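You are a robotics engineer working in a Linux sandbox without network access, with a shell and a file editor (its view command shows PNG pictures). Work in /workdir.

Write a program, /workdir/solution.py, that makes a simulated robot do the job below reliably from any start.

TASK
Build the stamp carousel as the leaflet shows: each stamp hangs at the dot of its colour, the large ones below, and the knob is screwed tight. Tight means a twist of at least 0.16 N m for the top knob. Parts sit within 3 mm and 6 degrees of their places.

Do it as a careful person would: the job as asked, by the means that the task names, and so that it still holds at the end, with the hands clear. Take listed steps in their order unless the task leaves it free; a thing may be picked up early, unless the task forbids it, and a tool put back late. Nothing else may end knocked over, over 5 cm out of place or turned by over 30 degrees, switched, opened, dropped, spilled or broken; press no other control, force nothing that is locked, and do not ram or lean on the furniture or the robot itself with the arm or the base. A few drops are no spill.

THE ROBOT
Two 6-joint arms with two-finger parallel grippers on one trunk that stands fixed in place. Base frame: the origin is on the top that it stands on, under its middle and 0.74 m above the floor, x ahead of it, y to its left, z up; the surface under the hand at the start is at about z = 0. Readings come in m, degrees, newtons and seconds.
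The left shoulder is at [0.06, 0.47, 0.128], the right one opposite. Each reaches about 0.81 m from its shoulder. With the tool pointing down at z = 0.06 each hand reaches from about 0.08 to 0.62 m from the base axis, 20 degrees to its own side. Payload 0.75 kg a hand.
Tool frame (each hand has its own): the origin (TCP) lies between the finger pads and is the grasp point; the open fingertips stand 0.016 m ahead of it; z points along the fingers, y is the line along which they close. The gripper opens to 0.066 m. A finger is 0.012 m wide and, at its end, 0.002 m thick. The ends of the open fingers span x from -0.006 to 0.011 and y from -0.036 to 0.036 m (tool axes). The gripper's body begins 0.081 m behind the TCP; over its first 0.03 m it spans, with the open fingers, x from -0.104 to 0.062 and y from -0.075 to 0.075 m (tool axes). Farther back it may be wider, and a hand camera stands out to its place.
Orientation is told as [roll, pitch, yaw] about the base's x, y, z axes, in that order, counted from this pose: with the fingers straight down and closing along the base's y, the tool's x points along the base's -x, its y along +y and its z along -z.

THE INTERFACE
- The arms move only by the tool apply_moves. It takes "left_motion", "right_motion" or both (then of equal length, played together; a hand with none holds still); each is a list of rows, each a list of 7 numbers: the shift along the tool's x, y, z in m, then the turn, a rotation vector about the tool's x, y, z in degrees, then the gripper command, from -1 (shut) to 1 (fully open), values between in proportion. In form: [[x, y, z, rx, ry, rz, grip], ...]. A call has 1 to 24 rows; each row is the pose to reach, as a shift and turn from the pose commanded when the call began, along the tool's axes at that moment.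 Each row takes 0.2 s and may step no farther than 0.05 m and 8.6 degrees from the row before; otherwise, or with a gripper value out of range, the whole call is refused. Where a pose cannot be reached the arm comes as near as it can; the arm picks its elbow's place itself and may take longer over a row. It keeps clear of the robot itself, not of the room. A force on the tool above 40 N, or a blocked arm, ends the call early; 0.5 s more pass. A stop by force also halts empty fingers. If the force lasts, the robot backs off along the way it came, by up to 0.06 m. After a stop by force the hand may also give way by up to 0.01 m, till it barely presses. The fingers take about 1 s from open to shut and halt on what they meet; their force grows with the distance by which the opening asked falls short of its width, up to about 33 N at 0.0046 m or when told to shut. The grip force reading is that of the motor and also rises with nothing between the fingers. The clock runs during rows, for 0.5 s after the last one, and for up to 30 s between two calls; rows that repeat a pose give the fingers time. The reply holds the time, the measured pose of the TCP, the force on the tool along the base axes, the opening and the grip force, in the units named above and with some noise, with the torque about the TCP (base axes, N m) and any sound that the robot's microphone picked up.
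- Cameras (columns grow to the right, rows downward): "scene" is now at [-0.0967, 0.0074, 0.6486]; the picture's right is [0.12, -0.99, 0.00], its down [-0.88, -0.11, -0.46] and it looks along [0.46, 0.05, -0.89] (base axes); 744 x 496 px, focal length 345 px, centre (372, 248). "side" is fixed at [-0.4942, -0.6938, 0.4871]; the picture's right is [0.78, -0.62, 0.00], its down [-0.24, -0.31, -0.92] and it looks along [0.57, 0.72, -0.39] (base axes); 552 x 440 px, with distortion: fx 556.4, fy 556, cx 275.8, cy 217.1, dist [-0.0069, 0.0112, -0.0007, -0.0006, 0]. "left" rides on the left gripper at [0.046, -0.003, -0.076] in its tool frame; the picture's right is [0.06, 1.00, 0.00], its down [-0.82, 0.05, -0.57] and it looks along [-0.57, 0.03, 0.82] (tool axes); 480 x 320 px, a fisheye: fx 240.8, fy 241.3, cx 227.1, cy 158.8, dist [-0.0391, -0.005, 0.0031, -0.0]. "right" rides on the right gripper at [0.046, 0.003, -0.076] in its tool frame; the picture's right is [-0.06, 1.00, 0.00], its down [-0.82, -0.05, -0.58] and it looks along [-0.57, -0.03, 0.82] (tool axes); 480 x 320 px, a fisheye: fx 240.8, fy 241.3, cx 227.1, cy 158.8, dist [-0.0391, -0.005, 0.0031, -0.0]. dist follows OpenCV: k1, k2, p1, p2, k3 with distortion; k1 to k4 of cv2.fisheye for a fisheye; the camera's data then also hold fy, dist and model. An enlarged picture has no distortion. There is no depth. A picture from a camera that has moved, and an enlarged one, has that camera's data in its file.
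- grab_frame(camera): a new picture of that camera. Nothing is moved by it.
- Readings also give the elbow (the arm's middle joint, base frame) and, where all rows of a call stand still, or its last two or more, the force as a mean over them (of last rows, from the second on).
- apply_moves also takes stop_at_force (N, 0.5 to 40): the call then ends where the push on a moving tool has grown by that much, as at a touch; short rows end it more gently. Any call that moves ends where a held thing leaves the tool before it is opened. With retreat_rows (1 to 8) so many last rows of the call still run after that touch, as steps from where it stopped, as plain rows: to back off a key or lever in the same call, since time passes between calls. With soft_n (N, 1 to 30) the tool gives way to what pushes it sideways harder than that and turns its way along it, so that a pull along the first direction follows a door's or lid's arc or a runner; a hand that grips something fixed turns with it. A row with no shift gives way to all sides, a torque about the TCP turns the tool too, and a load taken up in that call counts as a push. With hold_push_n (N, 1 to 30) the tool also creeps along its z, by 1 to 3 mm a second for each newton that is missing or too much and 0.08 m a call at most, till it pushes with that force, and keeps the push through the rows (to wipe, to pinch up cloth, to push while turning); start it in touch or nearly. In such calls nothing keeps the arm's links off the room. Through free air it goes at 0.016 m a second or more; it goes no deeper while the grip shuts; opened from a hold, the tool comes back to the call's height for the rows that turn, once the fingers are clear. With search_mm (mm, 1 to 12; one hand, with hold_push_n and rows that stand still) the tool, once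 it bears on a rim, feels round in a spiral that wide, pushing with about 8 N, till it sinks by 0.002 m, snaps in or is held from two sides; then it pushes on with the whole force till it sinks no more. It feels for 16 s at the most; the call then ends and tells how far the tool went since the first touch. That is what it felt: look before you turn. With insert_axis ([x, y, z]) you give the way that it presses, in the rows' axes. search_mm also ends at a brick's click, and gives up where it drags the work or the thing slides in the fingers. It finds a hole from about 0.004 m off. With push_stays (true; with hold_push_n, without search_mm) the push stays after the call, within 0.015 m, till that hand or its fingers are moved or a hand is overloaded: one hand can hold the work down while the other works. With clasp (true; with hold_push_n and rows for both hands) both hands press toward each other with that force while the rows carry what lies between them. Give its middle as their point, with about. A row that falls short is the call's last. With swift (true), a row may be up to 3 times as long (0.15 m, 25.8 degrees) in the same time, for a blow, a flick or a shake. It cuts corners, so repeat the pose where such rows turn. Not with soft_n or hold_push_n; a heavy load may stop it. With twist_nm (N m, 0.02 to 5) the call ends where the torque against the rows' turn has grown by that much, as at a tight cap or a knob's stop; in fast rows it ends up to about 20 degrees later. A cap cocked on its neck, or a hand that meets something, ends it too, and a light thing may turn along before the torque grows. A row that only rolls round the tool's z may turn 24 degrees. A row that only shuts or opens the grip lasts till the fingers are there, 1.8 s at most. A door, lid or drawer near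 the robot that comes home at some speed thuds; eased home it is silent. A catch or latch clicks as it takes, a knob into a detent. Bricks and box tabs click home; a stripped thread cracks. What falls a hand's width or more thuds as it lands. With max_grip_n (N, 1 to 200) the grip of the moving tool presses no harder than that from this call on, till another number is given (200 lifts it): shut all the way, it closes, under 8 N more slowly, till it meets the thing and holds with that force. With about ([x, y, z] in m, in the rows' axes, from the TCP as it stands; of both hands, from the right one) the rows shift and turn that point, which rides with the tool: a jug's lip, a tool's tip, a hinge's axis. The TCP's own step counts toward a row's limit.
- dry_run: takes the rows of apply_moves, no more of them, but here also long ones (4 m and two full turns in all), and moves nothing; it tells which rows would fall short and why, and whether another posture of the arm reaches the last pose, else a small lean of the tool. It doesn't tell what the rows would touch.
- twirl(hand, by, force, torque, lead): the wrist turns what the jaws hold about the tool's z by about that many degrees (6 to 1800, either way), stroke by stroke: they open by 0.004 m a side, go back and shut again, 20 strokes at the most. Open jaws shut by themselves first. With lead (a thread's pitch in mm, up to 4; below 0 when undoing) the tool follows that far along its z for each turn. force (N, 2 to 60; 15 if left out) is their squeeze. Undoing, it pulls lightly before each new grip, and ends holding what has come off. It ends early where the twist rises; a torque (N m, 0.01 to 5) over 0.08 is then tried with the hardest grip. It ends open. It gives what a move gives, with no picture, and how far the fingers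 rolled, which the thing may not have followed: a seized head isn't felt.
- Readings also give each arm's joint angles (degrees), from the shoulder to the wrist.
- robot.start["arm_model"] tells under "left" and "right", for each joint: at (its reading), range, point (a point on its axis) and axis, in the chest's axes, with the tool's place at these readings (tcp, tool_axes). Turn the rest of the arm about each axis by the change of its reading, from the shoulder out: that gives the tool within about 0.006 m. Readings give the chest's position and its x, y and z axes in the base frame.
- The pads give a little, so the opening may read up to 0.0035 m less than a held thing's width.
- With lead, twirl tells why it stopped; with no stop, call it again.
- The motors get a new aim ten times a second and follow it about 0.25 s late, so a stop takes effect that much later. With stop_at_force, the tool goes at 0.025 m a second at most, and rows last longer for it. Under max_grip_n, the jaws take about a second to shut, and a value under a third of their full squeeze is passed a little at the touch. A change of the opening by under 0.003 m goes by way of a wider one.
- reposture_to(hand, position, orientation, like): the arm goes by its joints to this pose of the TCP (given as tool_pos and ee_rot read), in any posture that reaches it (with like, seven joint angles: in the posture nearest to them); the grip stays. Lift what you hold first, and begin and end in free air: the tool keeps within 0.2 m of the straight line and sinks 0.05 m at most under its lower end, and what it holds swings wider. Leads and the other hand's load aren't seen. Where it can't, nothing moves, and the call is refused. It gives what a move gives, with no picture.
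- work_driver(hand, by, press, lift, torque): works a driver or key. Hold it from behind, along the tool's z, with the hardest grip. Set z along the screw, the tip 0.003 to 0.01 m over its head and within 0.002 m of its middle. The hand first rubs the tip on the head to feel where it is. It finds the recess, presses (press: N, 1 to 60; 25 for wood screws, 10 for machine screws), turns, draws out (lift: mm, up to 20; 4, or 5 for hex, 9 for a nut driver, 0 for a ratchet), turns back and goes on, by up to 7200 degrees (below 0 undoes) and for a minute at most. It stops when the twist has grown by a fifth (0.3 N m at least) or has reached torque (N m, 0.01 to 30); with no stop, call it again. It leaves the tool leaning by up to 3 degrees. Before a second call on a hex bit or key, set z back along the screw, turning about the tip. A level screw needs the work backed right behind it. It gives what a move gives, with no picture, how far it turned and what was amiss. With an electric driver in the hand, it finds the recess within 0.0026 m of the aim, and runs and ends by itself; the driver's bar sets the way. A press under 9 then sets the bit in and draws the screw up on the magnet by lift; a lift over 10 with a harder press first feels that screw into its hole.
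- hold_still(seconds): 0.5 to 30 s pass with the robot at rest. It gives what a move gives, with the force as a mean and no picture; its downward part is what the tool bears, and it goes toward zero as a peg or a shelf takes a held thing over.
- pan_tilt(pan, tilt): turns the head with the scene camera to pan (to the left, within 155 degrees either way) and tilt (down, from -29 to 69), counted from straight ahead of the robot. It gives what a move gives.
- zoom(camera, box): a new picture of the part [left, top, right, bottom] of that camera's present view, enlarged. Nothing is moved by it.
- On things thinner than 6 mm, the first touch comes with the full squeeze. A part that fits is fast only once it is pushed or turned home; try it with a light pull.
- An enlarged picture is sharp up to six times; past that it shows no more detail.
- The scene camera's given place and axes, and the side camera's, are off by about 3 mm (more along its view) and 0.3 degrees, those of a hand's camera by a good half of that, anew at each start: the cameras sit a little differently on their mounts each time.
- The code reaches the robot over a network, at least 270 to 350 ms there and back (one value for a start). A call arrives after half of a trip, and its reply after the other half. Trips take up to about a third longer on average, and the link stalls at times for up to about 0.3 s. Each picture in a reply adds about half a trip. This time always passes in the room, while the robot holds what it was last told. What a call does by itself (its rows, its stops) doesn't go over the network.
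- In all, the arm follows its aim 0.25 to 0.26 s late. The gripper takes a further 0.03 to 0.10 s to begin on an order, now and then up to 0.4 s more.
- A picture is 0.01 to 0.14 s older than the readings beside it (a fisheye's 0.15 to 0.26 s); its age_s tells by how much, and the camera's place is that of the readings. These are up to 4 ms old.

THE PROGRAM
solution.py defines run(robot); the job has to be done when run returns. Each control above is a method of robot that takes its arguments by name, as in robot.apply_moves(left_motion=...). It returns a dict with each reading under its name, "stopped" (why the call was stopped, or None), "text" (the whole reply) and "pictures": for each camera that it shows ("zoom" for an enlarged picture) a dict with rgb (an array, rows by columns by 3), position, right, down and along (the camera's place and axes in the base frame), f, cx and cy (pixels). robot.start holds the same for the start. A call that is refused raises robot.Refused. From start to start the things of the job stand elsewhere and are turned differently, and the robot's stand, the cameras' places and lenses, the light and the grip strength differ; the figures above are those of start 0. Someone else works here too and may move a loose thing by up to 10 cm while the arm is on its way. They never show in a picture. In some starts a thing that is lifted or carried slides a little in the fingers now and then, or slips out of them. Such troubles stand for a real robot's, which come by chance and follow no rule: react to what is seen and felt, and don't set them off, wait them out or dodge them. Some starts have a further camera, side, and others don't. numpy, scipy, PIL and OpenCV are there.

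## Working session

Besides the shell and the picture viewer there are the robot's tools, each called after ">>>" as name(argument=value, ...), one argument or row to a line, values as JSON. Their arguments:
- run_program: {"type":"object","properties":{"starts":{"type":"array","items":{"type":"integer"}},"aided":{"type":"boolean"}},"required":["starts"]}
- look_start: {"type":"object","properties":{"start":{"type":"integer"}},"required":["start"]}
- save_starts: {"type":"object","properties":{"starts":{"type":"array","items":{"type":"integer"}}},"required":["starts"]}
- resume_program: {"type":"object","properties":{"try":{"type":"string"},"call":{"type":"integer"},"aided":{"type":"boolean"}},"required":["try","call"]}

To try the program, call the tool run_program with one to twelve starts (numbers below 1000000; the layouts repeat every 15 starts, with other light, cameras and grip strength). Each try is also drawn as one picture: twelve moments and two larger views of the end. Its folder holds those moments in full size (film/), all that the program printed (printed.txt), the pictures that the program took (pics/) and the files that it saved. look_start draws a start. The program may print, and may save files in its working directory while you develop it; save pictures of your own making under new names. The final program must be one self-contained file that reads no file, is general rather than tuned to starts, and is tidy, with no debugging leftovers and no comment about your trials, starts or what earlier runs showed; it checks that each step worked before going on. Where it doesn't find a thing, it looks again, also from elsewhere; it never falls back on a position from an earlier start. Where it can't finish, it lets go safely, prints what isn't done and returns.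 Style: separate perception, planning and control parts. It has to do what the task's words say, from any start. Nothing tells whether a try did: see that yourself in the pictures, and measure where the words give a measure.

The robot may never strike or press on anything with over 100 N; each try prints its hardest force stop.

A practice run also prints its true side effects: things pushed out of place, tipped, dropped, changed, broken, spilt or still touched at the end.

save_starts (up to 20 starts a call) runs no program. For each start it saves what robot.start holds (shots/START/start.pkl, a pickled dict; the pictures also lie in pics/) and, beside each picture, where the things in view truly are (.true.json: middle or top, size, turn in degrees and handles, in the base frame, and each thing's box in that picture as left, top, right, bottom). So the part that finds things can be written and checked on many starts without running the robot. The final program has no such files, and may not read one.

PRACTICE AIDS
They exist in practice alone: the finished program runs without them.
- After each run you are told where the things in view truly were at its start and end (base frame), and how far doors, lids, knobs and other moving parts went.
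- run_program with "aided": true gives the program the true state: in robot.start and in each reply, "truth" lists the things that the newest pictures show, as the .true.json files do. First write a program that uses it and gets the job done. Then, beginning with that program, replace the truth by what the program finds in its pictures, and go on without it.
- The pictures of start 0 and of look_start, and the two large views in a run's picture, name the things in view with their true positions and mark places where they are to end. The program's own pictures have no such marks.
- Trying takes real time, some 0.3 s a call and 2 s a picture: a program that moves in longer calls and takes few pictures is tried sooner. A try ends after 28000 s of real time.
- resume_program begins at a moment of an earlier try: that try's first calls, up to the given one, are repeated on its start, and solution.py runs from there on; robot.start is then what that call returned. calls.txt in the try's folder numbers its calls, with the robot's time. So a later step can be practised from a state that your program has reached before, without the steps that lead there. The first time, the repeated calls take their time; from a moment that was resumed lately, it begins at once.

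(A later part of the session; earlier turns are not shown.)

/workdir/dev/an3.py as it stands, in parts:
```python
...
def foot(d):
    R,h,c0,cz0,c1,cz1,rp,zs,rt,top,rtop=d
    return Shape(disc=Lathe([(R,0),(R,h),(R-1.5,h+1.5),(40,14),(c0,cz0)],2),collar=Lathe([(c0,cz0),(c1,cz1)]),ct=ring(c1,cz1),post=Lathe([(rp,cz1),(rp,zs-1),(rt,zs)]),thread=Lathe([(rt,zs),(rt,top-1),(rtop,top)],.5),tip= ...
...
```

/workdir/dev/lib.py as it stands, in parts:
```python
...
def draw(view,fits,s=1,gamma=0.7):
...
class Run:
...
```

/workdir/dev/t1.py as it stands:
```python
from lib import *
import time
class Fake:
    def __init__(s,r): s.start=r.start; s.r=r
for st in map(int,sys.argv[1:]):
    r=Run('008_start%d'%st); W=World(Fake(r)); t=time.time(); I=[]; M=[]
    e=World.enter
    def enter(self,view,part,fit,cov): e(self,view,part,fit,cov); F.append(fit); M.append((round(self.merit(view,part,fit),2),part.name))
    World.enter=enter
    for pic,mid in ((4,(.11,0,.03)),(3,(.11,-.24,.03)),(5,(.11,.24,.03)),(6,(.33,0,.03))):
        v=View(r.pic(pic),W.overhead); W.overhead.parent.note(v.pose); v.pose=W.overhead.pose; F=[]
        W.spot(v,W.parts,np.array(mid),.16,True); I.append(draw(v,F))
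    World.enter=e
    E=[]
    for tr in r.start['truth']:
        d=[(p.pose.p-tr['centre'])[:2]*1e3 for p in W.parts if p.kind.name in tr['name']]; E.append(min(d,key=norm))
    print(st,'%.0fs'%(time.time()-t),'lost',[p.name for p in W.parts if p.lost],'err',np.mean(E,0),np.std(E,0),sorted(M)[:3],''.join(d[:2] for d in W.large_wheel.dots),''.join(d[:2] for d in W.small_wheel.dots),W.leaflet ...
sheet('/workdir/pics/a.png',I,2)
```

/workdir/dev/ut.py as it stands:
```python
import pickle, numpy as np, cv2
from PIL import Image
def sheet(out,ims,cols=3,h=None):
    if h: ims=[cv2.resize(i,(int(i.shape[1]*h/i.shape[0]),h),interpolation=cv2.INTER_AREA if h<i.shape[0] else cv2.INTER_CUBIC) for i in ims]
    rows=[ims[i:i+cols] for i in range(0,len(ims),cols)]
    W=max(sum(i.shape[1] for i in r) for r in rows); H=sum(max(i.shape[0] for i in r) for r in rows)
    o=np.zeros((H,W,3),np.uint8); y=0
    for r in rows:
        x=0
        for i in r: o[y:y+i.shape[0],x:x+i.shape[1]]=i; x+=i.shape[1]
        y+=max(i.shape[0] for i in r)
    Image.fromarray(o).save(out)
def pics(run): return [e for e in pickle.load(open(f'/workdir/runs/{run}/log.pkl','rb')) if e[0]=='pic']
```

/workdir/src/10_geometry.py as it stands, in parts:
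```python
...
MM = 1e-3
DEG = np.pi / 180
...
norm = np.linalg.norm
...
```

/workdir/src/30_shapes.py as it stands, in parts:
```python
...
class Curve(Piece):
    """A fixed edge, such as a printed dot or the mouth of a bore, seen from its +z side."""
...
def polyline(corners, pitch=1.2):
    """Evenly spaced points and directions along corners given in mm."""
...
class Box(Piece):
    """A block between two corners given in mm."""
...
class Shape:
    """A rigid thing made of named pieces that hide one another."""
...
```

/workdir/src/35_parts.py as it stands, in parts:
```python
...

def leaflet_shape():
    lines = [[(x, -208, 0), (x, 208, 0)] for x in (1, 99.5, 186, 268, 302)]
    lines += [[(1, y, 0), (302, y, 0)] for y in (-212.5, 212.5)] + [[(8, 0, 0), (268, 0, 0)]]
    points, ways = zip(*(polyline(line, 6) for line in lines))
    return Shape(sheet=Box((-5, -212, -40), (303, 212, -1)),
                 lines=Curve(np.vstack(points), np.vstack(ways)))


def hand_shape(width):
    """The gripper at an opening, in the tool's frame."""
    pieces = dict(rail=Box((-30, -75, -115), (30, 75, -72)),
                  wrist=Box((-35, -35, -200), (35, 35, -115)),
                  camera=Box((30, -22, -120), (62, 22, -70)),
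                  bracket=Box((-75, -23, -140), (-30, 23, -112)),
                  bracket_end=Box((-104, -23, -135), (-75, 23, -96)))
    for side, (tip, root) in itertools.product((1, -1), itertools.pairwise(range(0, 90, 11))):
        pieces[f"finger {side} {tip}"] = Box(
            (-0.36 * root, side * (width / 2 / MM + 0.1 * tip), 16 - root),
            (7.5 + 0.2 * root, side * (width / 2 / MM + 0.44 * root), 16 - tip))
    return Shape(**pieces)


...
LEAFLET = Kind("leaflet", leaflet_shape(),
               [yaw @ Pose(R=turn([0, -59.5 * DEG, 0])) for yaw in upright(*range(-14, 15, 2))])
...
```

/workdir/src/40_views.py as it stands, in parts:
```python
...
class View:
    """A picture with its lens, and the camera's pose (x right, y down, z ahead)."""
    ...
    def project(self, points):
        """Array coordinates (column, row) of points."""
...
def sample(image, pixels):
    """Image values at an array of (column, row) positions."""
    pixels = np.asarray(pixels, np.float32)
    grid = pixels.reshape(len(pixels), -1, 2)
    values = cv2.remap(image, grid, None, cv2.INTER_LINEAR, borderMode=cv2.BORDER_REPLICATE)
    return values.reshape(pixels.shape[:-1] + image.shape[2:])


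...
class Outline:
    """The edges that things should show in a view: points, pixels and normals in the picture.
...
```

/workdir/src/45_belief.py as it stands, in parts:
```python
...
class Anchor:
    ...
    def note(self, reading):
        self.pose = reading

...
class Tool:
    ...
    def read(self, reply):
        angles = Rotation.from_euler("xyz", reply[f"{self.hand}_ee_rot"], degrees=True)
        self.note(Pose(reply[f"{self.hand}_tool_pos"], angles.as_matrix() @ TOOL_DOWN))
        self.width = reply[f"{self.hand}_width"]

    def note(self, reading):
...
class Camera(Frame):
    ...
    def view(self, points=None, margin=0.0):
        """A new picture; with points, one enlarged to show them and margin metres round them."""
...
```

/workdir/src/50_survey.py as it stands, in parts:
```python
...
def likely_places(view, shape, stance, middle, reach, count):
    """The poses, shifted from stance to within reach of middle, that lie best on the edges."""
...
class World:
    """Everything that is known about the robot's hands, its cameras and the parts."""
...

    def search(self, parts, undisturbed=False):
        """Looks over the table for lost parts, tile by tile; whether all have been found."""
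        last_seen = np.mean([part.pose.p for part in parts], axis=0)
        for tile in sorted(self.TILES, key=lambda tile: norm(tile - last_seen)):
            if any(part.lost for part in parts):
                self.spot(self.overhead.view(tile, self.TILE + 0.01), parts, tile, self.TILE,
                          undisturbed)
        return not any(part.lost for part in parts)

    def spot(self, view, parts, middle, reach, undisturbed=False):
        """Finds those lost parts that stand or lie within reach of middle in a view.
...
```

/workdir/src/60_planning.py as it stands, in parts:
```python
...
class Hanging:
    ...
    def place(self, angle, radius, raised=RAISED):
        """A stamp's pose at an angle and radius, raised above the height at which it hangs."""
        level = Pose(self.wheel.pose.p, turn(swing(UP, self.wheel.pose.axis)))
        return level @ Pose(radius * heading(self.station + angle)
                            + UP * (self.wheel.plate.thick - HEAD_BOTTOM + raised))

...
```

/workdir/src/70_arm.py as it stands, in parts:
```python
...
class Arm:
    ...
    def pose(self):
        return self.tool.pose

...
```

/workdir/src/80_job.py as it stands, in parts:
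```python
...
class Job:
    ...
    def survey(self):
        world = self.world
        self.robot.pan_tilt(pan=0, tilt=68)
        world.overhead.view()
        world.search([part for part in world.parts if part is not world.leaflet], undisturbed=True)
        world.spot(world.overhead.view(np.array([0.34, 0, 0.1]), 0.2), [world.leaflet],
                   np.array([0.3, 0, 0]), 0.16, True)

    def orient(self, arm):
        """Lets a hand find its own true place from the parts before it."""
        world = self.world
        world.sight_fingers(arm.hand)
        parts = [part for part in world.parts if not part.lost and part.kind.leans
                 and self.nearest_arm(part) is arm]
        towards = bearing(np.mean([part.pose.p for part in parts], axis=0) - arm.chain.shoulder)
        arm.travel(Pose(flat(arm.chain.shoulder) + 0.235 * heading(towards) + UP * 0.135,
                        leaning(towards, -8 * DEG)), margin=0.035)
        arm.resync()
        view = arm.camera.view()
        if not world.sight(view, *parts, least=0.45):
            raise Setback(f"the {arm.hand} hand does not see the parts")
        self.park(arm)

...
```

View /workdir/pics/a.png

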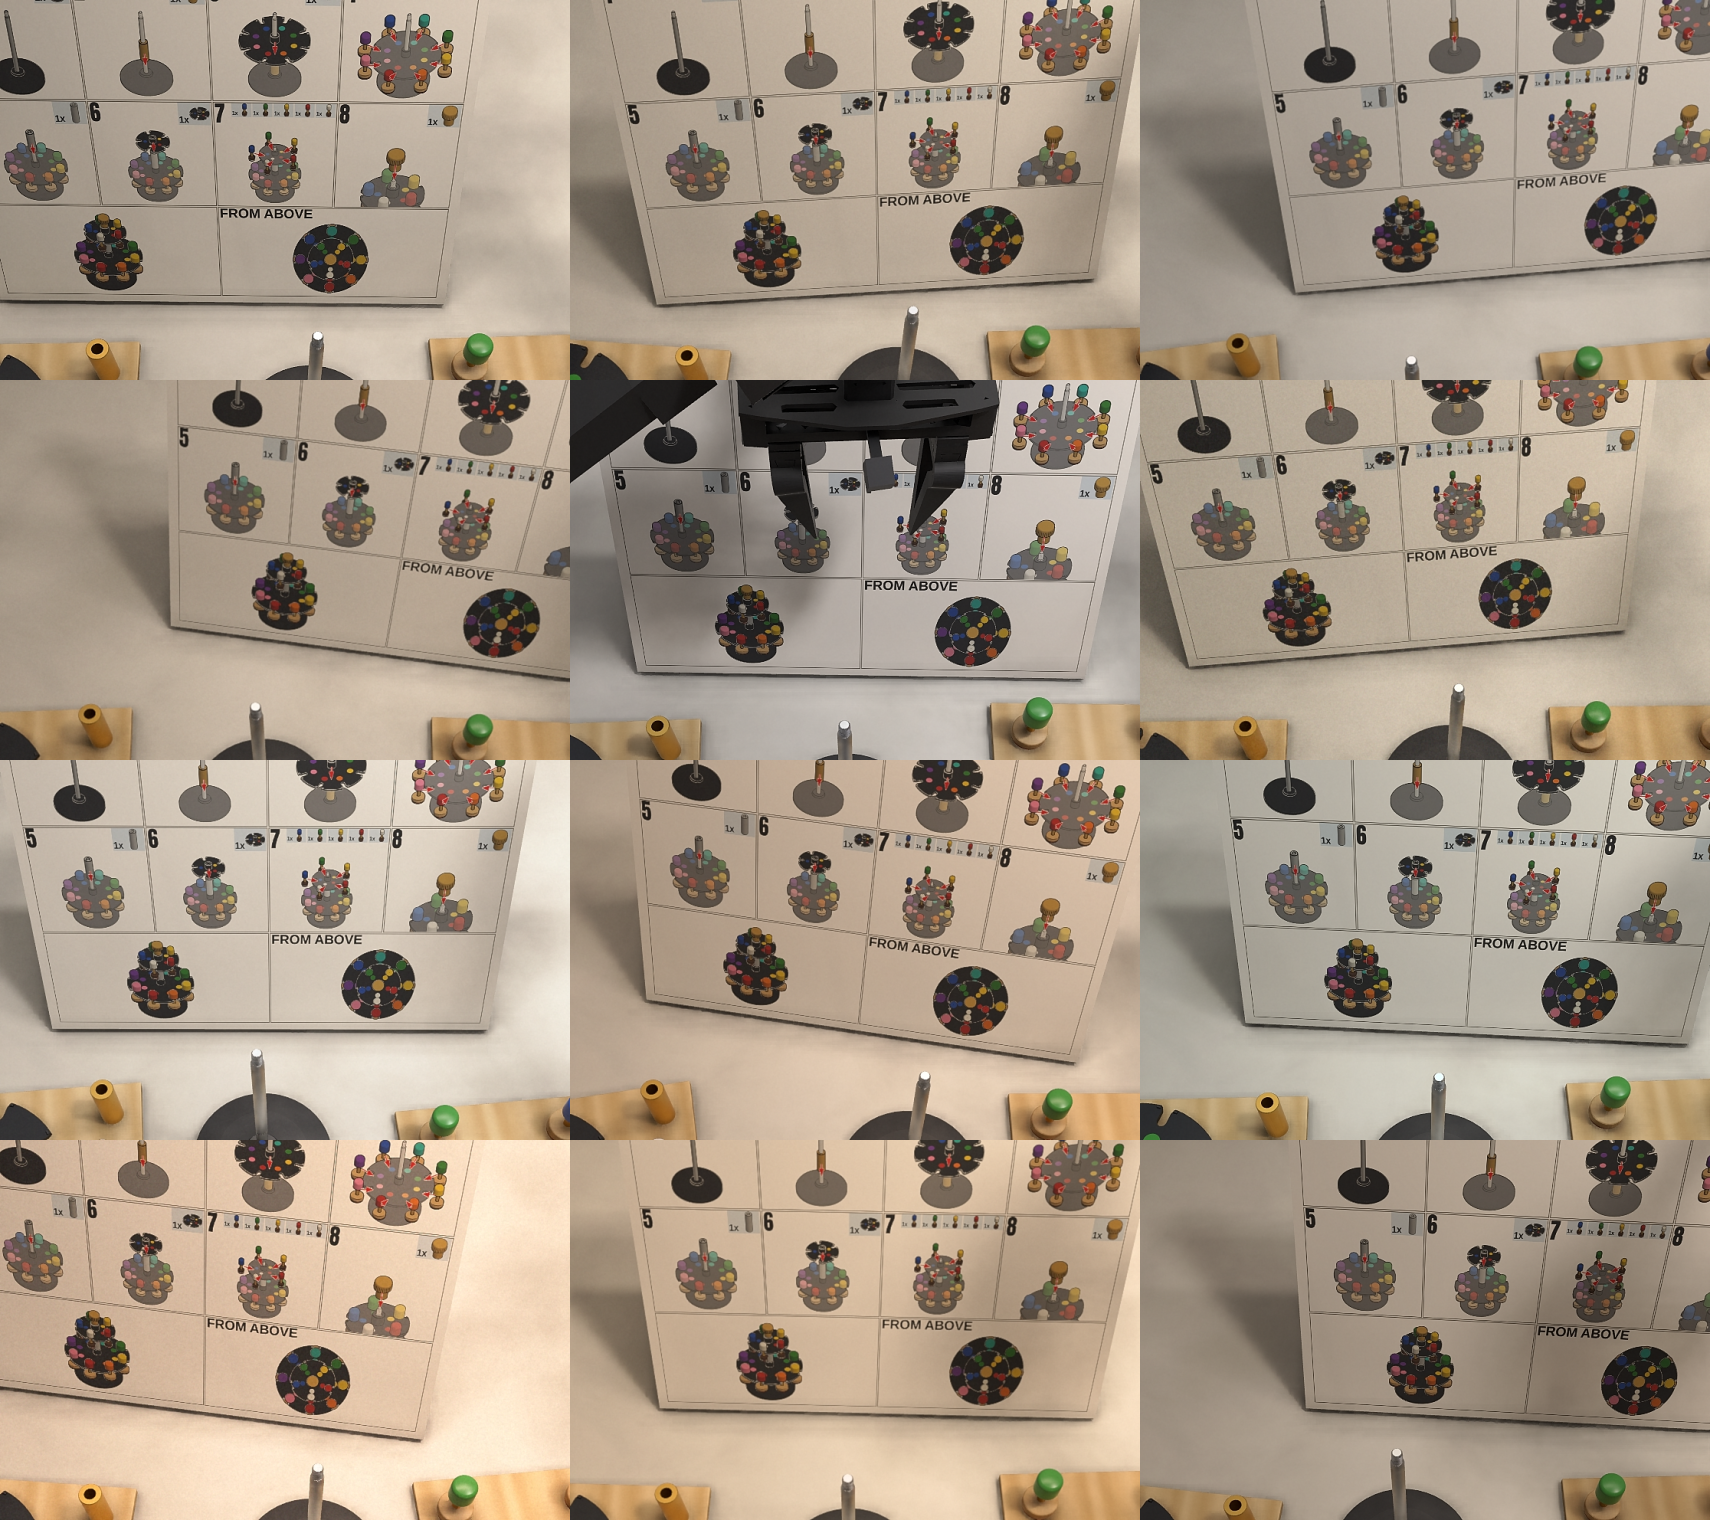

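```bash
cd /workdir && cat > dev/t2.py <<'E'
from lib import *
class Fake:
    def __init__(s,r): s.start=r.start; s.r=r
I=[]
for st in (13,2):
    r=Run('008_start%d'%st); W=World(Fake(r)); print(r.kw)
    v=View(r.pic(6),W.overhead); W.overhead.parent.note(v.pose); v.pose=W.overhead.pose
    W.spot(v,[W.leaflet],np.array([.3,0,0]),.16,True); print(W.leaflet.pose.p,W.leaflet.pose.tilt/DEG)
    for pic in (6,2):
        v=View(r.pic(pic),W.overhead); v.pose=W.overhead.pose
        X,Y=np.meshgrid(np.arange(330,-20,-.5),np.arange(230,-230,-.5),indexing='ij')
        im=sample(v.rgb,v.project(W.leaflet.pose(np.dstack([X,Y,0*X])*MM))).copy()
        for x in range(0,330,50): cv2.line(im,(0,int((330-x)*2)),(15,int((330-x)*2)),(255,0,0)); cv2.putText(im,str(x),(16,int((330-x)*2)),0,.4,(255,0,0))
        for y in range(-200,201,50): cv2.line(im,(int((230-y)*2),0),(int((230-y)*2),15),(255,0,0)); cv2.putText(im,str(y),(int((230-y)*2),26),0,.4,(255,0,0))
        I.append(im)
sheet('/workdir/pics/a.png',I,2)
E
cd dev && python3 t2.py
```

```text
{2: {'camera': 'scene'}, 3: {'camera': 'scene', 'box': [373, 193, 581, 332]}, 4: {'camera': 'scene', 'box': [261, 188, 483, 336]}, 5: {'camera': 'scene', 'box': [163, 193, 372, 331]}, 6: {'camera': 'scene', 'box': [268, 95, 476, 233]}, 7: {'camera': 'side', 'box': [258, 85, 540, 310]}}
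[ 0.31 -0.02 -0.  ] 59.48008055076364
{2: {'camera': 'scene'}, 3: {'camera': 'scene', 'box': [373, 172, 656, 361]}, 4: {'camera': 'scene', 'box': [221, 166, 523, 367]}, 5: {'camera': 'scene', 'box': [88, 172, 371, 361]}, 6: {'camera': 'scene', 'box': [231, 39, 513, 227]}, 7: {'camera': 'side', 'box': [187, 97, 552, 388]}}
[ 0.29 -0.02  0.  ] 59.481616296194716
```

View /workdir/pics/a.png

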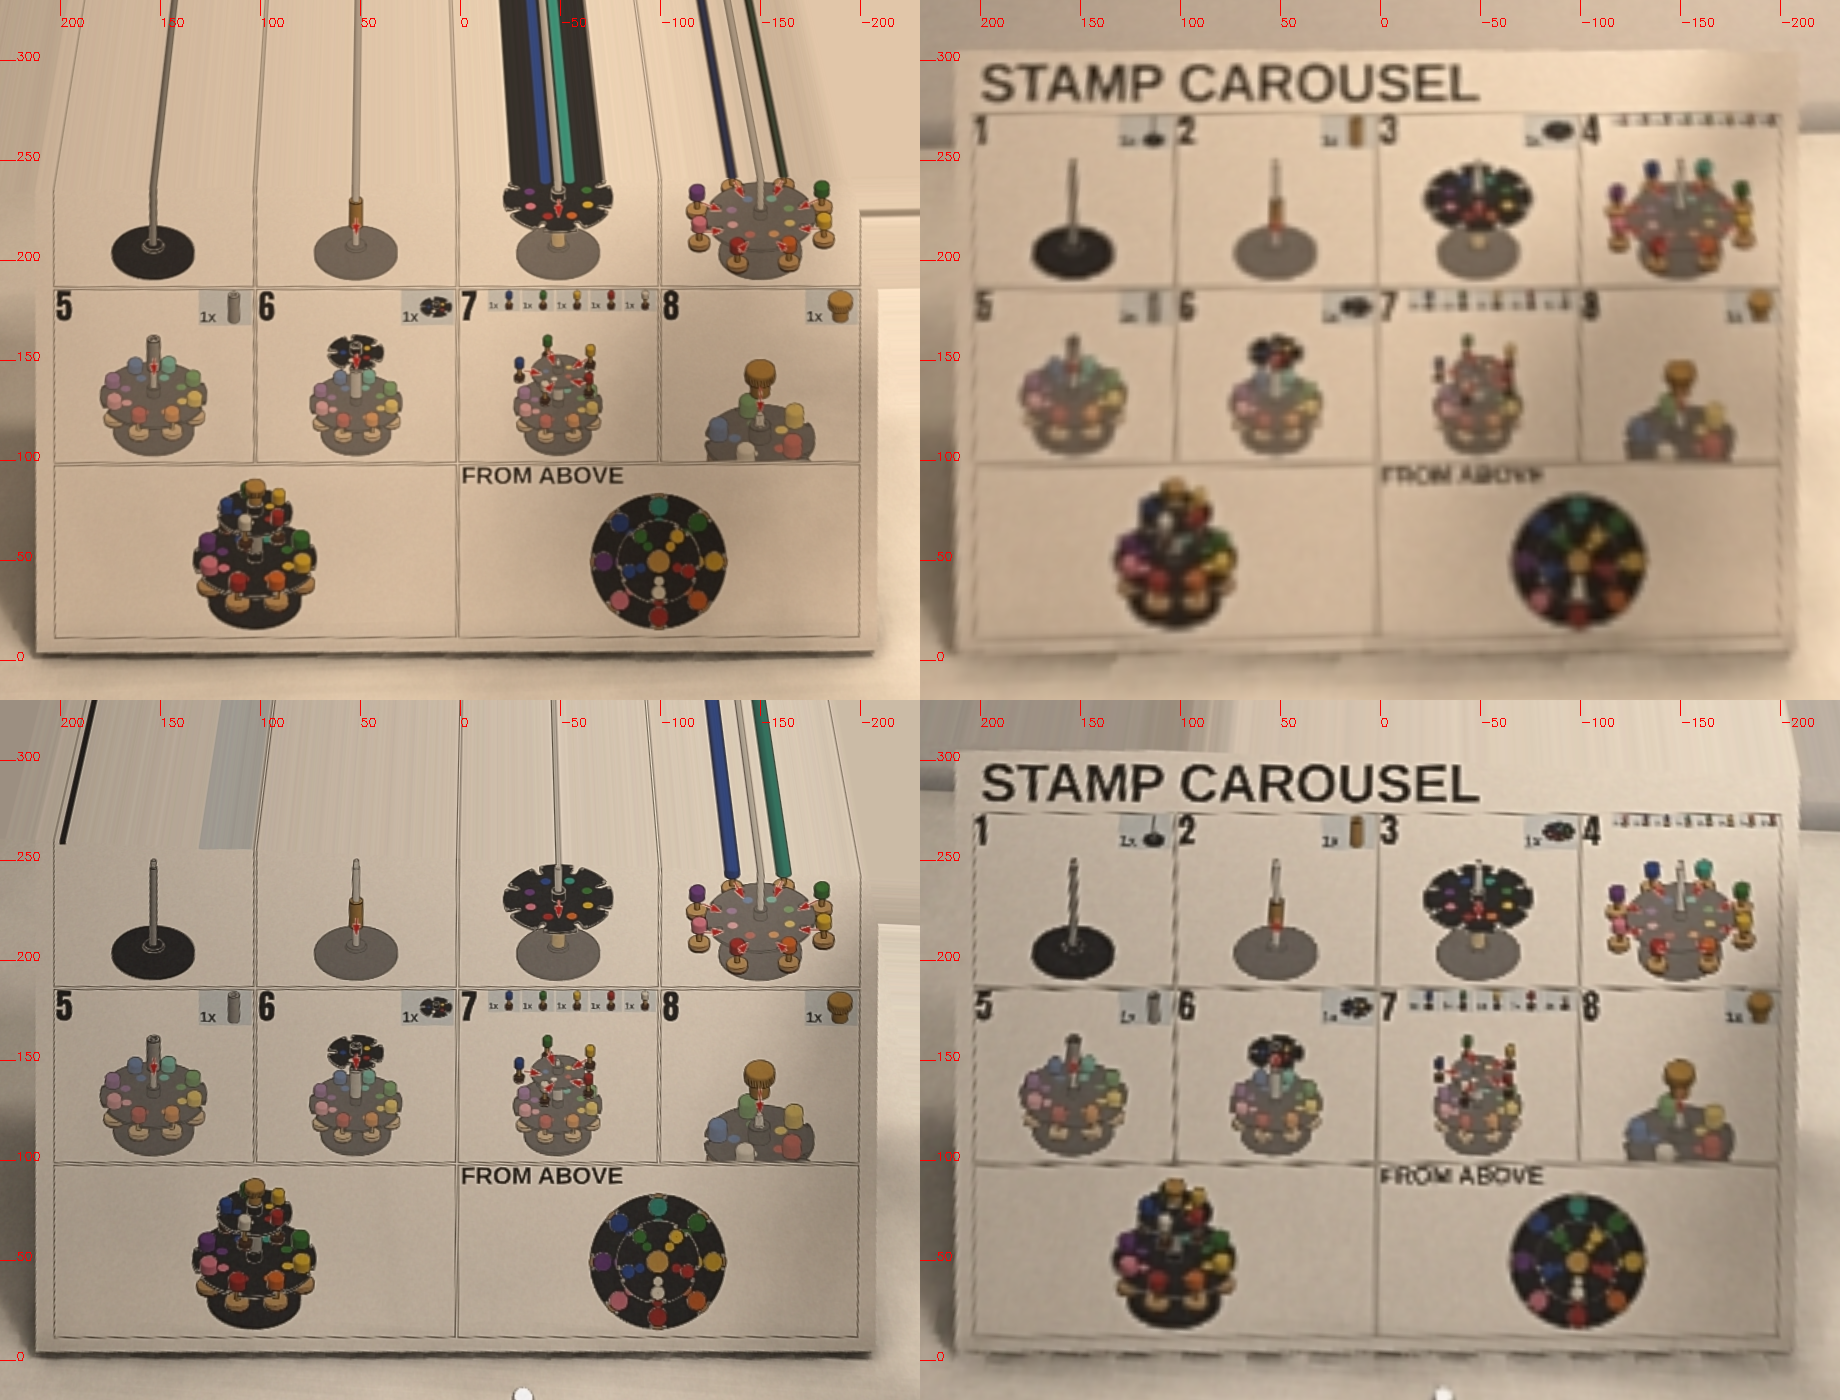

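```bash
cd /workdir && python3 - <<'E'
import re
def sub(f,a,b):
    s=open(f).read(); assert s.count(a)==1,(f,a,s.count(a)); open(f,'w').write(s.replace(a,b))
s=open('src/35_parts.py').read()
a=s.index('def leaflet_shape'); b=s.index('def hand_shape')
s=s[:a]+'''def leaflet_shape():
    """The sheet, known by its lower edge, its plan view and its drawings of the foot."""
    angles = np.linspace(0, 2 * np.pi, 25)
    ovals = [np.c_[x + a * np.cos(angles), y + b * np.sin(angles), 0 * angles]
             for x, y, a, b in ((49.5, -100.5, 34, 34), (204, 152, 13.5, 21), (204, 50.5, 13.5, 21))]
    points, ways = zip(polyline([(4, -210, 0), (4, 210, 0)], 9), *(polyline(o, 4) for o in ovals))
    return Shape(sheet=Box((0, -212, -40), (305, 212, -1)),
                 drawing=Curve(np.vstack(points), np.vstack(ways)))


'''+s[b:]
open('src/35_parts.py','w').write(s)
sub('src/50_survey.py','''    def search(self, parts''','''    def find_leaflet(self, view):
        """Finds the leaflet roughly, so that the hands can keep off it."""
        score, pose = max((place for stance in LEAFLET.stances for place in likely_places(
            view, LEAFLET.shape, stance, np.array([0.36, 0, 0]), 0.24, 1)), key=lambda p: p[0])
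        self.leaflet.place(self.table, pose, np.zeros((6, 6)))
        self.leaflet.lost = score < 0.3
        return score

    def search(self, parts''')
E
cat > dev/ed.py <<'E'
def sub(f,a,b):
    f='/workdir/'+f; s=open(f).read(); assert s.count(a)==1,(f,a[:60],s.count(a)); open(f,'w').write(s.replace(a,b))
def cut(f,a,b,new):
    f='/workdir/'+f; s=open(f).read(); assert s.count(a)==1,(f,a,s.count(a)); i=s.index(a); j=s.index(b,i+1) if b else len(s); open(f,'w').write(s[:i]+new+s[j:])
E
cat > dev/t2.py <<'E'
from lib import *
import time
class Fake:
    def __init__(s,r): s.start=r.start; s.r=r
I=[]
for st in (0,2,3,4,5,7,8,9,10,12,13,14):
    r=Run('008_start%d'%st); W=World(Fake(r)); t=time.time()
    v=View(r.pic(2),W.overhead); W.overhead.parent.note(v.pose); v.pose=W.overhead.pose
    sc=W.find_leaflet(v)
    A=sorted([p for s in LEAFLET.stances for p in likely_places(v,LEAFLET.shape,s,np.array([.36,0,0]),.24,4)],key=lambda p:-p[0])
    print(st,'%.2f'%sc,'second %.2f'%[a for a,p in A if norm(p.p-W.leaflet.pose.p)>.03][0],W.leaflet.pose.p*1e3,round(W.leaflet.pose.yaw/DEG),'%.1f'%(time.time()-t))
    I.append(draw(v,Outline(v,[(LEAFLET.shape,W.leaflet.pose)]))[:260,150:600])
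sheet('/workdir/pics/a.png',I,4)
E
cd dev && python3 t2.py; python3 t1.py 0 2 3 2>&1 | cut -c1-250
```

```text
0 0.58 second 0.33 [274.  58.   0.] 0 3.0
2 0.60 second 0.32 [286. -22.   0.] 4 3.0
3 0.51 second 0.28 [306. -86.   0.] 6 2.6
4 0.47 second 0.30 [306. -94.   0.] -10 2.9
5 0.45 second 0.22 [282.  -6.   0.] -2 2.9
7 0.59 second 0.32 [314.  14.   0.] 6 2.9
8 0.63 second 0.35 [310.  14.   0.] 0 2.4
9 0.56 second 0.32 [310.  -2.   0.] -10 2.8
10 0.44 second 0.28 [310. -38.   0.] -4 3.0
12 0.52 second 0.34 [306.  78.   0.] -8 2.4
13 0.48 second 0.27 [306. -18.   0.] -2 2.1
14 0.53 second 0.28 [298. -94.   0.] -4 2.1
0 17s lost [] err [0.3  0.78] [0.75 0.81] [(0.78, 'leaflet'), (np.float64(0.84), 'orange large stamp'), (np.float64(0.86), 'purple large stamp')] teblpupireoryegr grblwhreye [0.27 0.06 0.  ]
2 20s lost [] err [ 6.31 -2.73] [0.7  1.62] [(0.61, 'leaflet'), (np.float64(0.77), 'teal large stamp'), (0.81, 'foot')] teblpupireoryegr grblwhreye [ 0.29 -0.03 -0.  ]
3 15s lost [] err [-2.8  -5.99] [1.14 1.57] [(np.float64(0.74), 'green large stamp'), (np.float64(0.75), 'teal large stamp'), (0.81, 'foot')] teblpupireoryegr grblwhreye [ 0.31 -0.08  0.  ]
```

```bash
cd /workdir/dev && python3 - <<'E'
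from ed import *
sub('src/50_survey.py','''score < 0.3
        return score
''','''score < 0.36
''')
cut('src/80_job.py','        world.overhead.view()\n','    def orient','''        world.find_leaflet(world.overhead.view())
        world.search([part for part in world.parts if part is not world.leaflet], undisturbed=True)

''')
E
cd .. && ./mk
```

```text
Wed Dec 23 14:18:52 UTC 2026
```

>>> run_program(
  starts=[0,1,3],
  aided=true,
)

```text
start 0: the program ran to its end; ended at 262 s after 154 calls; force stops 0; side effects: none; picture: runs/011_start0/film.png
truly, at the start (base frame, m): carousel foot middle [0.144, -0.024, 0.09], turned -67.0 degrees; short sleeve middle [0.198, 0.158, 0.032], turned -89.0 degrees; large wheel middle [0.141, 0.283, 0.018], turned -64.0 degrees; large stamp middle [0.138, -0.228, 0.035], turned -88.0 degrees; large stamp middle [0.01, -0.291, 0.035], turned -88.0 degrees; large stamp middle [0.077, -0.347, 0.035], turned -88.0 degrees; large stamp middle [0.201, -0.168, 0.035], turned -88.0 degrees; large stamp middle [0.071, -0.172, 0.035], turned -88.0 degrees; large stamp middle [0.205, -0.285, 0.035], turned -88.0 degrees; large stamp middle [0.008, -0.232, 0.035], turned -88.0 degrees; large stamp middle [0.14, -0.287, 0.035], turned -88.0 degrees; long sleeve middle [0.137, 0.155, 0.037], turned -89.0 degrees; small wheel middle [0.024, 0.187, 0.018], turned -64.0 degrees; small stamp middle [0.012, -0.349, 0.035], turned -88.0 degrees; small stamp middle [0.073, -0.23, 0.035], turned -88.0 degrees; small stamp middle [0.006, -0.174, 0.035], turned -88.0 degrees
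truly, at the end (base frame, m): carousel foot middle [0.144, -0.024, 0.09], turned -67.0 degrees; short sleeve middle [0.144, -0.024, 0.046], turned -100.0 degrees; large wheel middle [0.144, -0.024, 0.08], turned 146.0 degrees; large stamp middle [0.181, 0.032, 0.067], turned 51.0 degrees; large stamp middle [0.131, 0.043, 0.069], turned 63.0 degrees; large stamp middle [0.077, -0.347, 0.035], turned -88.0 degrees; large stamp middle [0.201, -0.168, 0.035], turned -88.0 degrees; large stamp middle [0.108, -0.214, 0.035], turned -93.0 degrees; large stamp middle [0.157, -0.089, 0.069], turned -64.0 degrees; large stamp middle [0.2, -0.061, 0.067], turned -70.0 degrees; large stamp middle [0.209, -0.011, 0.067], turned 10.0 degrees; long sleeve middle [0.141, 0.15, 0.037], turned -89.0 degrees; small wheel middle [0.028, 0.183, 0.018], turned -64.0 degrees; small stamp middle [0.012, -0.349, 0.035], turned -88.0 degrees; small stamp middle [0.073, -0.23, 0.035], turned -88.0 degrees; small stamp middle [0.006, -0.174, 0.035], turned -88.0 degrees
time(); r=g(self,*a,**k); _S['dc']=_S['call']-c; _S['dt']=_time.process_time()-t
                                            ~^^^^^^^^^^^^^
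  File "solution.py", line 1570, in take
    raise Setback(f"the {part.name} is not where it was")
<run_path>.Setback: the teal large stamp is not where it was

start 1: the program ran to its end; ended at 520 s after 316 calls; force stops 0; side effects: none; picture: runs/011_start1/film.png
truly, at the start (base frame, m): carousel foot middle [0.138, -0.006, 0.09], turned -77.0 degrees; short sleeve middle [0.201, 0.15, 0.032], turned -83.0 degrees; large wheel middle [0.131, 0.268, 0.018], turned -58.0 degrees; large stamp middle [0.137, -0.222, 0.035], turned -91.0 degrees; large stamp middle [0.006, -0.279, 0.035], turned -91.0 degrees; large stamp middle [0.071, -0.338, 0.035], turned -91.0 degrees; large stamp middle [0.202, -0.164, 0.035], turned -91.0 degrees; large stamp middle [0.072, -0.163, 0.035], turned -91.0 degrees; large stamp middle [0.201, -0.281, 0.035], turned -91.0 degrees; large stamp middle [0.007, -0.221, 0.035], turned -91.0 degrees; large stamp middle [0.136, -0.281, 0.035], turned -91.0 degrees; long sleeve middle [0.14, 0.141, 0.037], turned -83.0 degrees; small wheel middle [0.025, 0.161, 0.018], turned -58.0 degrees; small stamp middle [0.006, -0.338, 0.035], turned -91.0 degrees; small stamp middle [0.072, -0.221, 0.035], turned -91.0 degrees; small stamp middle [0.007, -0.162, 0.035], turned -91.0 degrees
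truly, at the end (base frame, m): carousel foot middle [0.138, -0.006, 0.09], turned -77.0 degrees; short sleeve middle [0.139, -0.006, 0.046], turned -96.0 degrees; large wheel middle [0.139, -0.006, 0.08], turned -118.0 degrees; large stamp middle [0.08, 0.026, 0.069], turned 142.0 degrees; large stamp middle [0.073, -0.025, 0.069], turned 156.0 degrees; large stamp middle [0.108, -0.065, 0.069], turned -92.0 degrees; large stamp middle [0.158, -0.071, 0.069], turned -75.0 degrees; large stamp middle [0.198, -0.037, 0.069], turned -53.0 degrees; large stamp middle [0.202, 0.014, 0.069], turned 26.0 degrees; large stamp middle [0.17, 0.053, 0.069], turned 24.0 degrees; large stamp middle [0.12, 0.058, 0.069], turned 102.0 degrees; long sleeve middle [0.138, -0.006, 0.119], turned -93.0 degrees; small wheel middle [0.139, -0.006, 0.158], turned -112.0 degrees; small stamp middle [0.103, 0.009, 0.147], turned 90.0 degrees; small stamp middle [0.115, -0.035, 0.147], turned -95.0 degrees; small stamp middle [0.159, -0.037, 0.147], turned -109.0 degrees

start 3: the program ran to its end; ended at 551 s after 310 calls; force stops 0; side effects: none; picture: runs/011_start3/film.png
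truly, at the start (base frame, m): carousel foot middle [0.131, 0.017, 0.09], turned -82.0 degrees; short sleeve middle [0.211, 0.17, 0.032], turned -81.0 degrees; large wheel middle [0.137, 0.286, 0.018], turned -56.0 degrees; large stamp middle [0.137, -0.195, 0.035], turned -84.0 degrees; large stamp middle [0.014, -0.266, 0.035], turned -84.0 degrees; large stamp middle [0.084, -0.317, 0.035], turned -84.0 degrees; large stamp middle [0.196, -0.13, 0.035], turned -84.0 degrees; large stamp middle [0.067, -0.143, 0.035], turned -84.0 degrees; large stamp middle [0.208, -0.246, 0.035], turned -84.0 degrees; large stamp middle [0.008, -0.207, 0.035], turned -84.0 degrees; large stamp middle [0.143, -0.253, 0.035], turned -84.0 degrees; long sleeve middle [0.15, 0.159, 0.037], turned -81.0 degrees; small wheel middle [0.035, 0.176, 0.018], turned -56.0 degrees; small stamp middle [0.019, -0.324, 0.035], turned -84.0 degrees; small stamp middle [0.073, -0.201, 0.035], turned -84.0 degrees; small stamp middle [0.002, -0.149, 0.035], turned -84.0 degrees
truly, at the end (base frame, m): carousel foot middle [0.131, 0.017, 0.09], turned -82.0 degrees; short sleeve middle [0.131, 0.018, 0.046], turned -99.0 degrees; large wheel middle [0.132, 0.017, 0.08], turned -119.0 degrees; large stamp middle [0.073, 0.05, 0.069], turned 147.0 degrees; large stamp middle [0.067, -0.001, 0.069], turned 158.0 degrees; large stamp middle [0.1, -0.041, 0.069], turned -81.0 degrees; large stamp middle [0.15, -0.047, 0.069], turned -72.0 degrees; large stamp middle [0.191, -0.015, 0.069], turned -48.0 degrees; large stamp middle [0.197, 0.036, 0.069], turned 31.0 degrees; large stamp middle [0.164, 0.077, 0.069], turned 31.0 degrees; large stamp middle [0.113, 0.082, 0.069], turned 108.0 degrees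; long sleeve middle [0.131, 0.018, 0.119], turned -88.0 degrees; small wheel middle [0.132, 0.017, 0.158], turned -115.0 degrees; small stamp middle [0.096, 0.035, 0.147], turned 99.0 degrees; small stamp middle [0.107, -0.01, 0.147], turned -87.0 degrees; small stamp middle [0.151, -0.015, 0.147], turned -105.0 degrees
```

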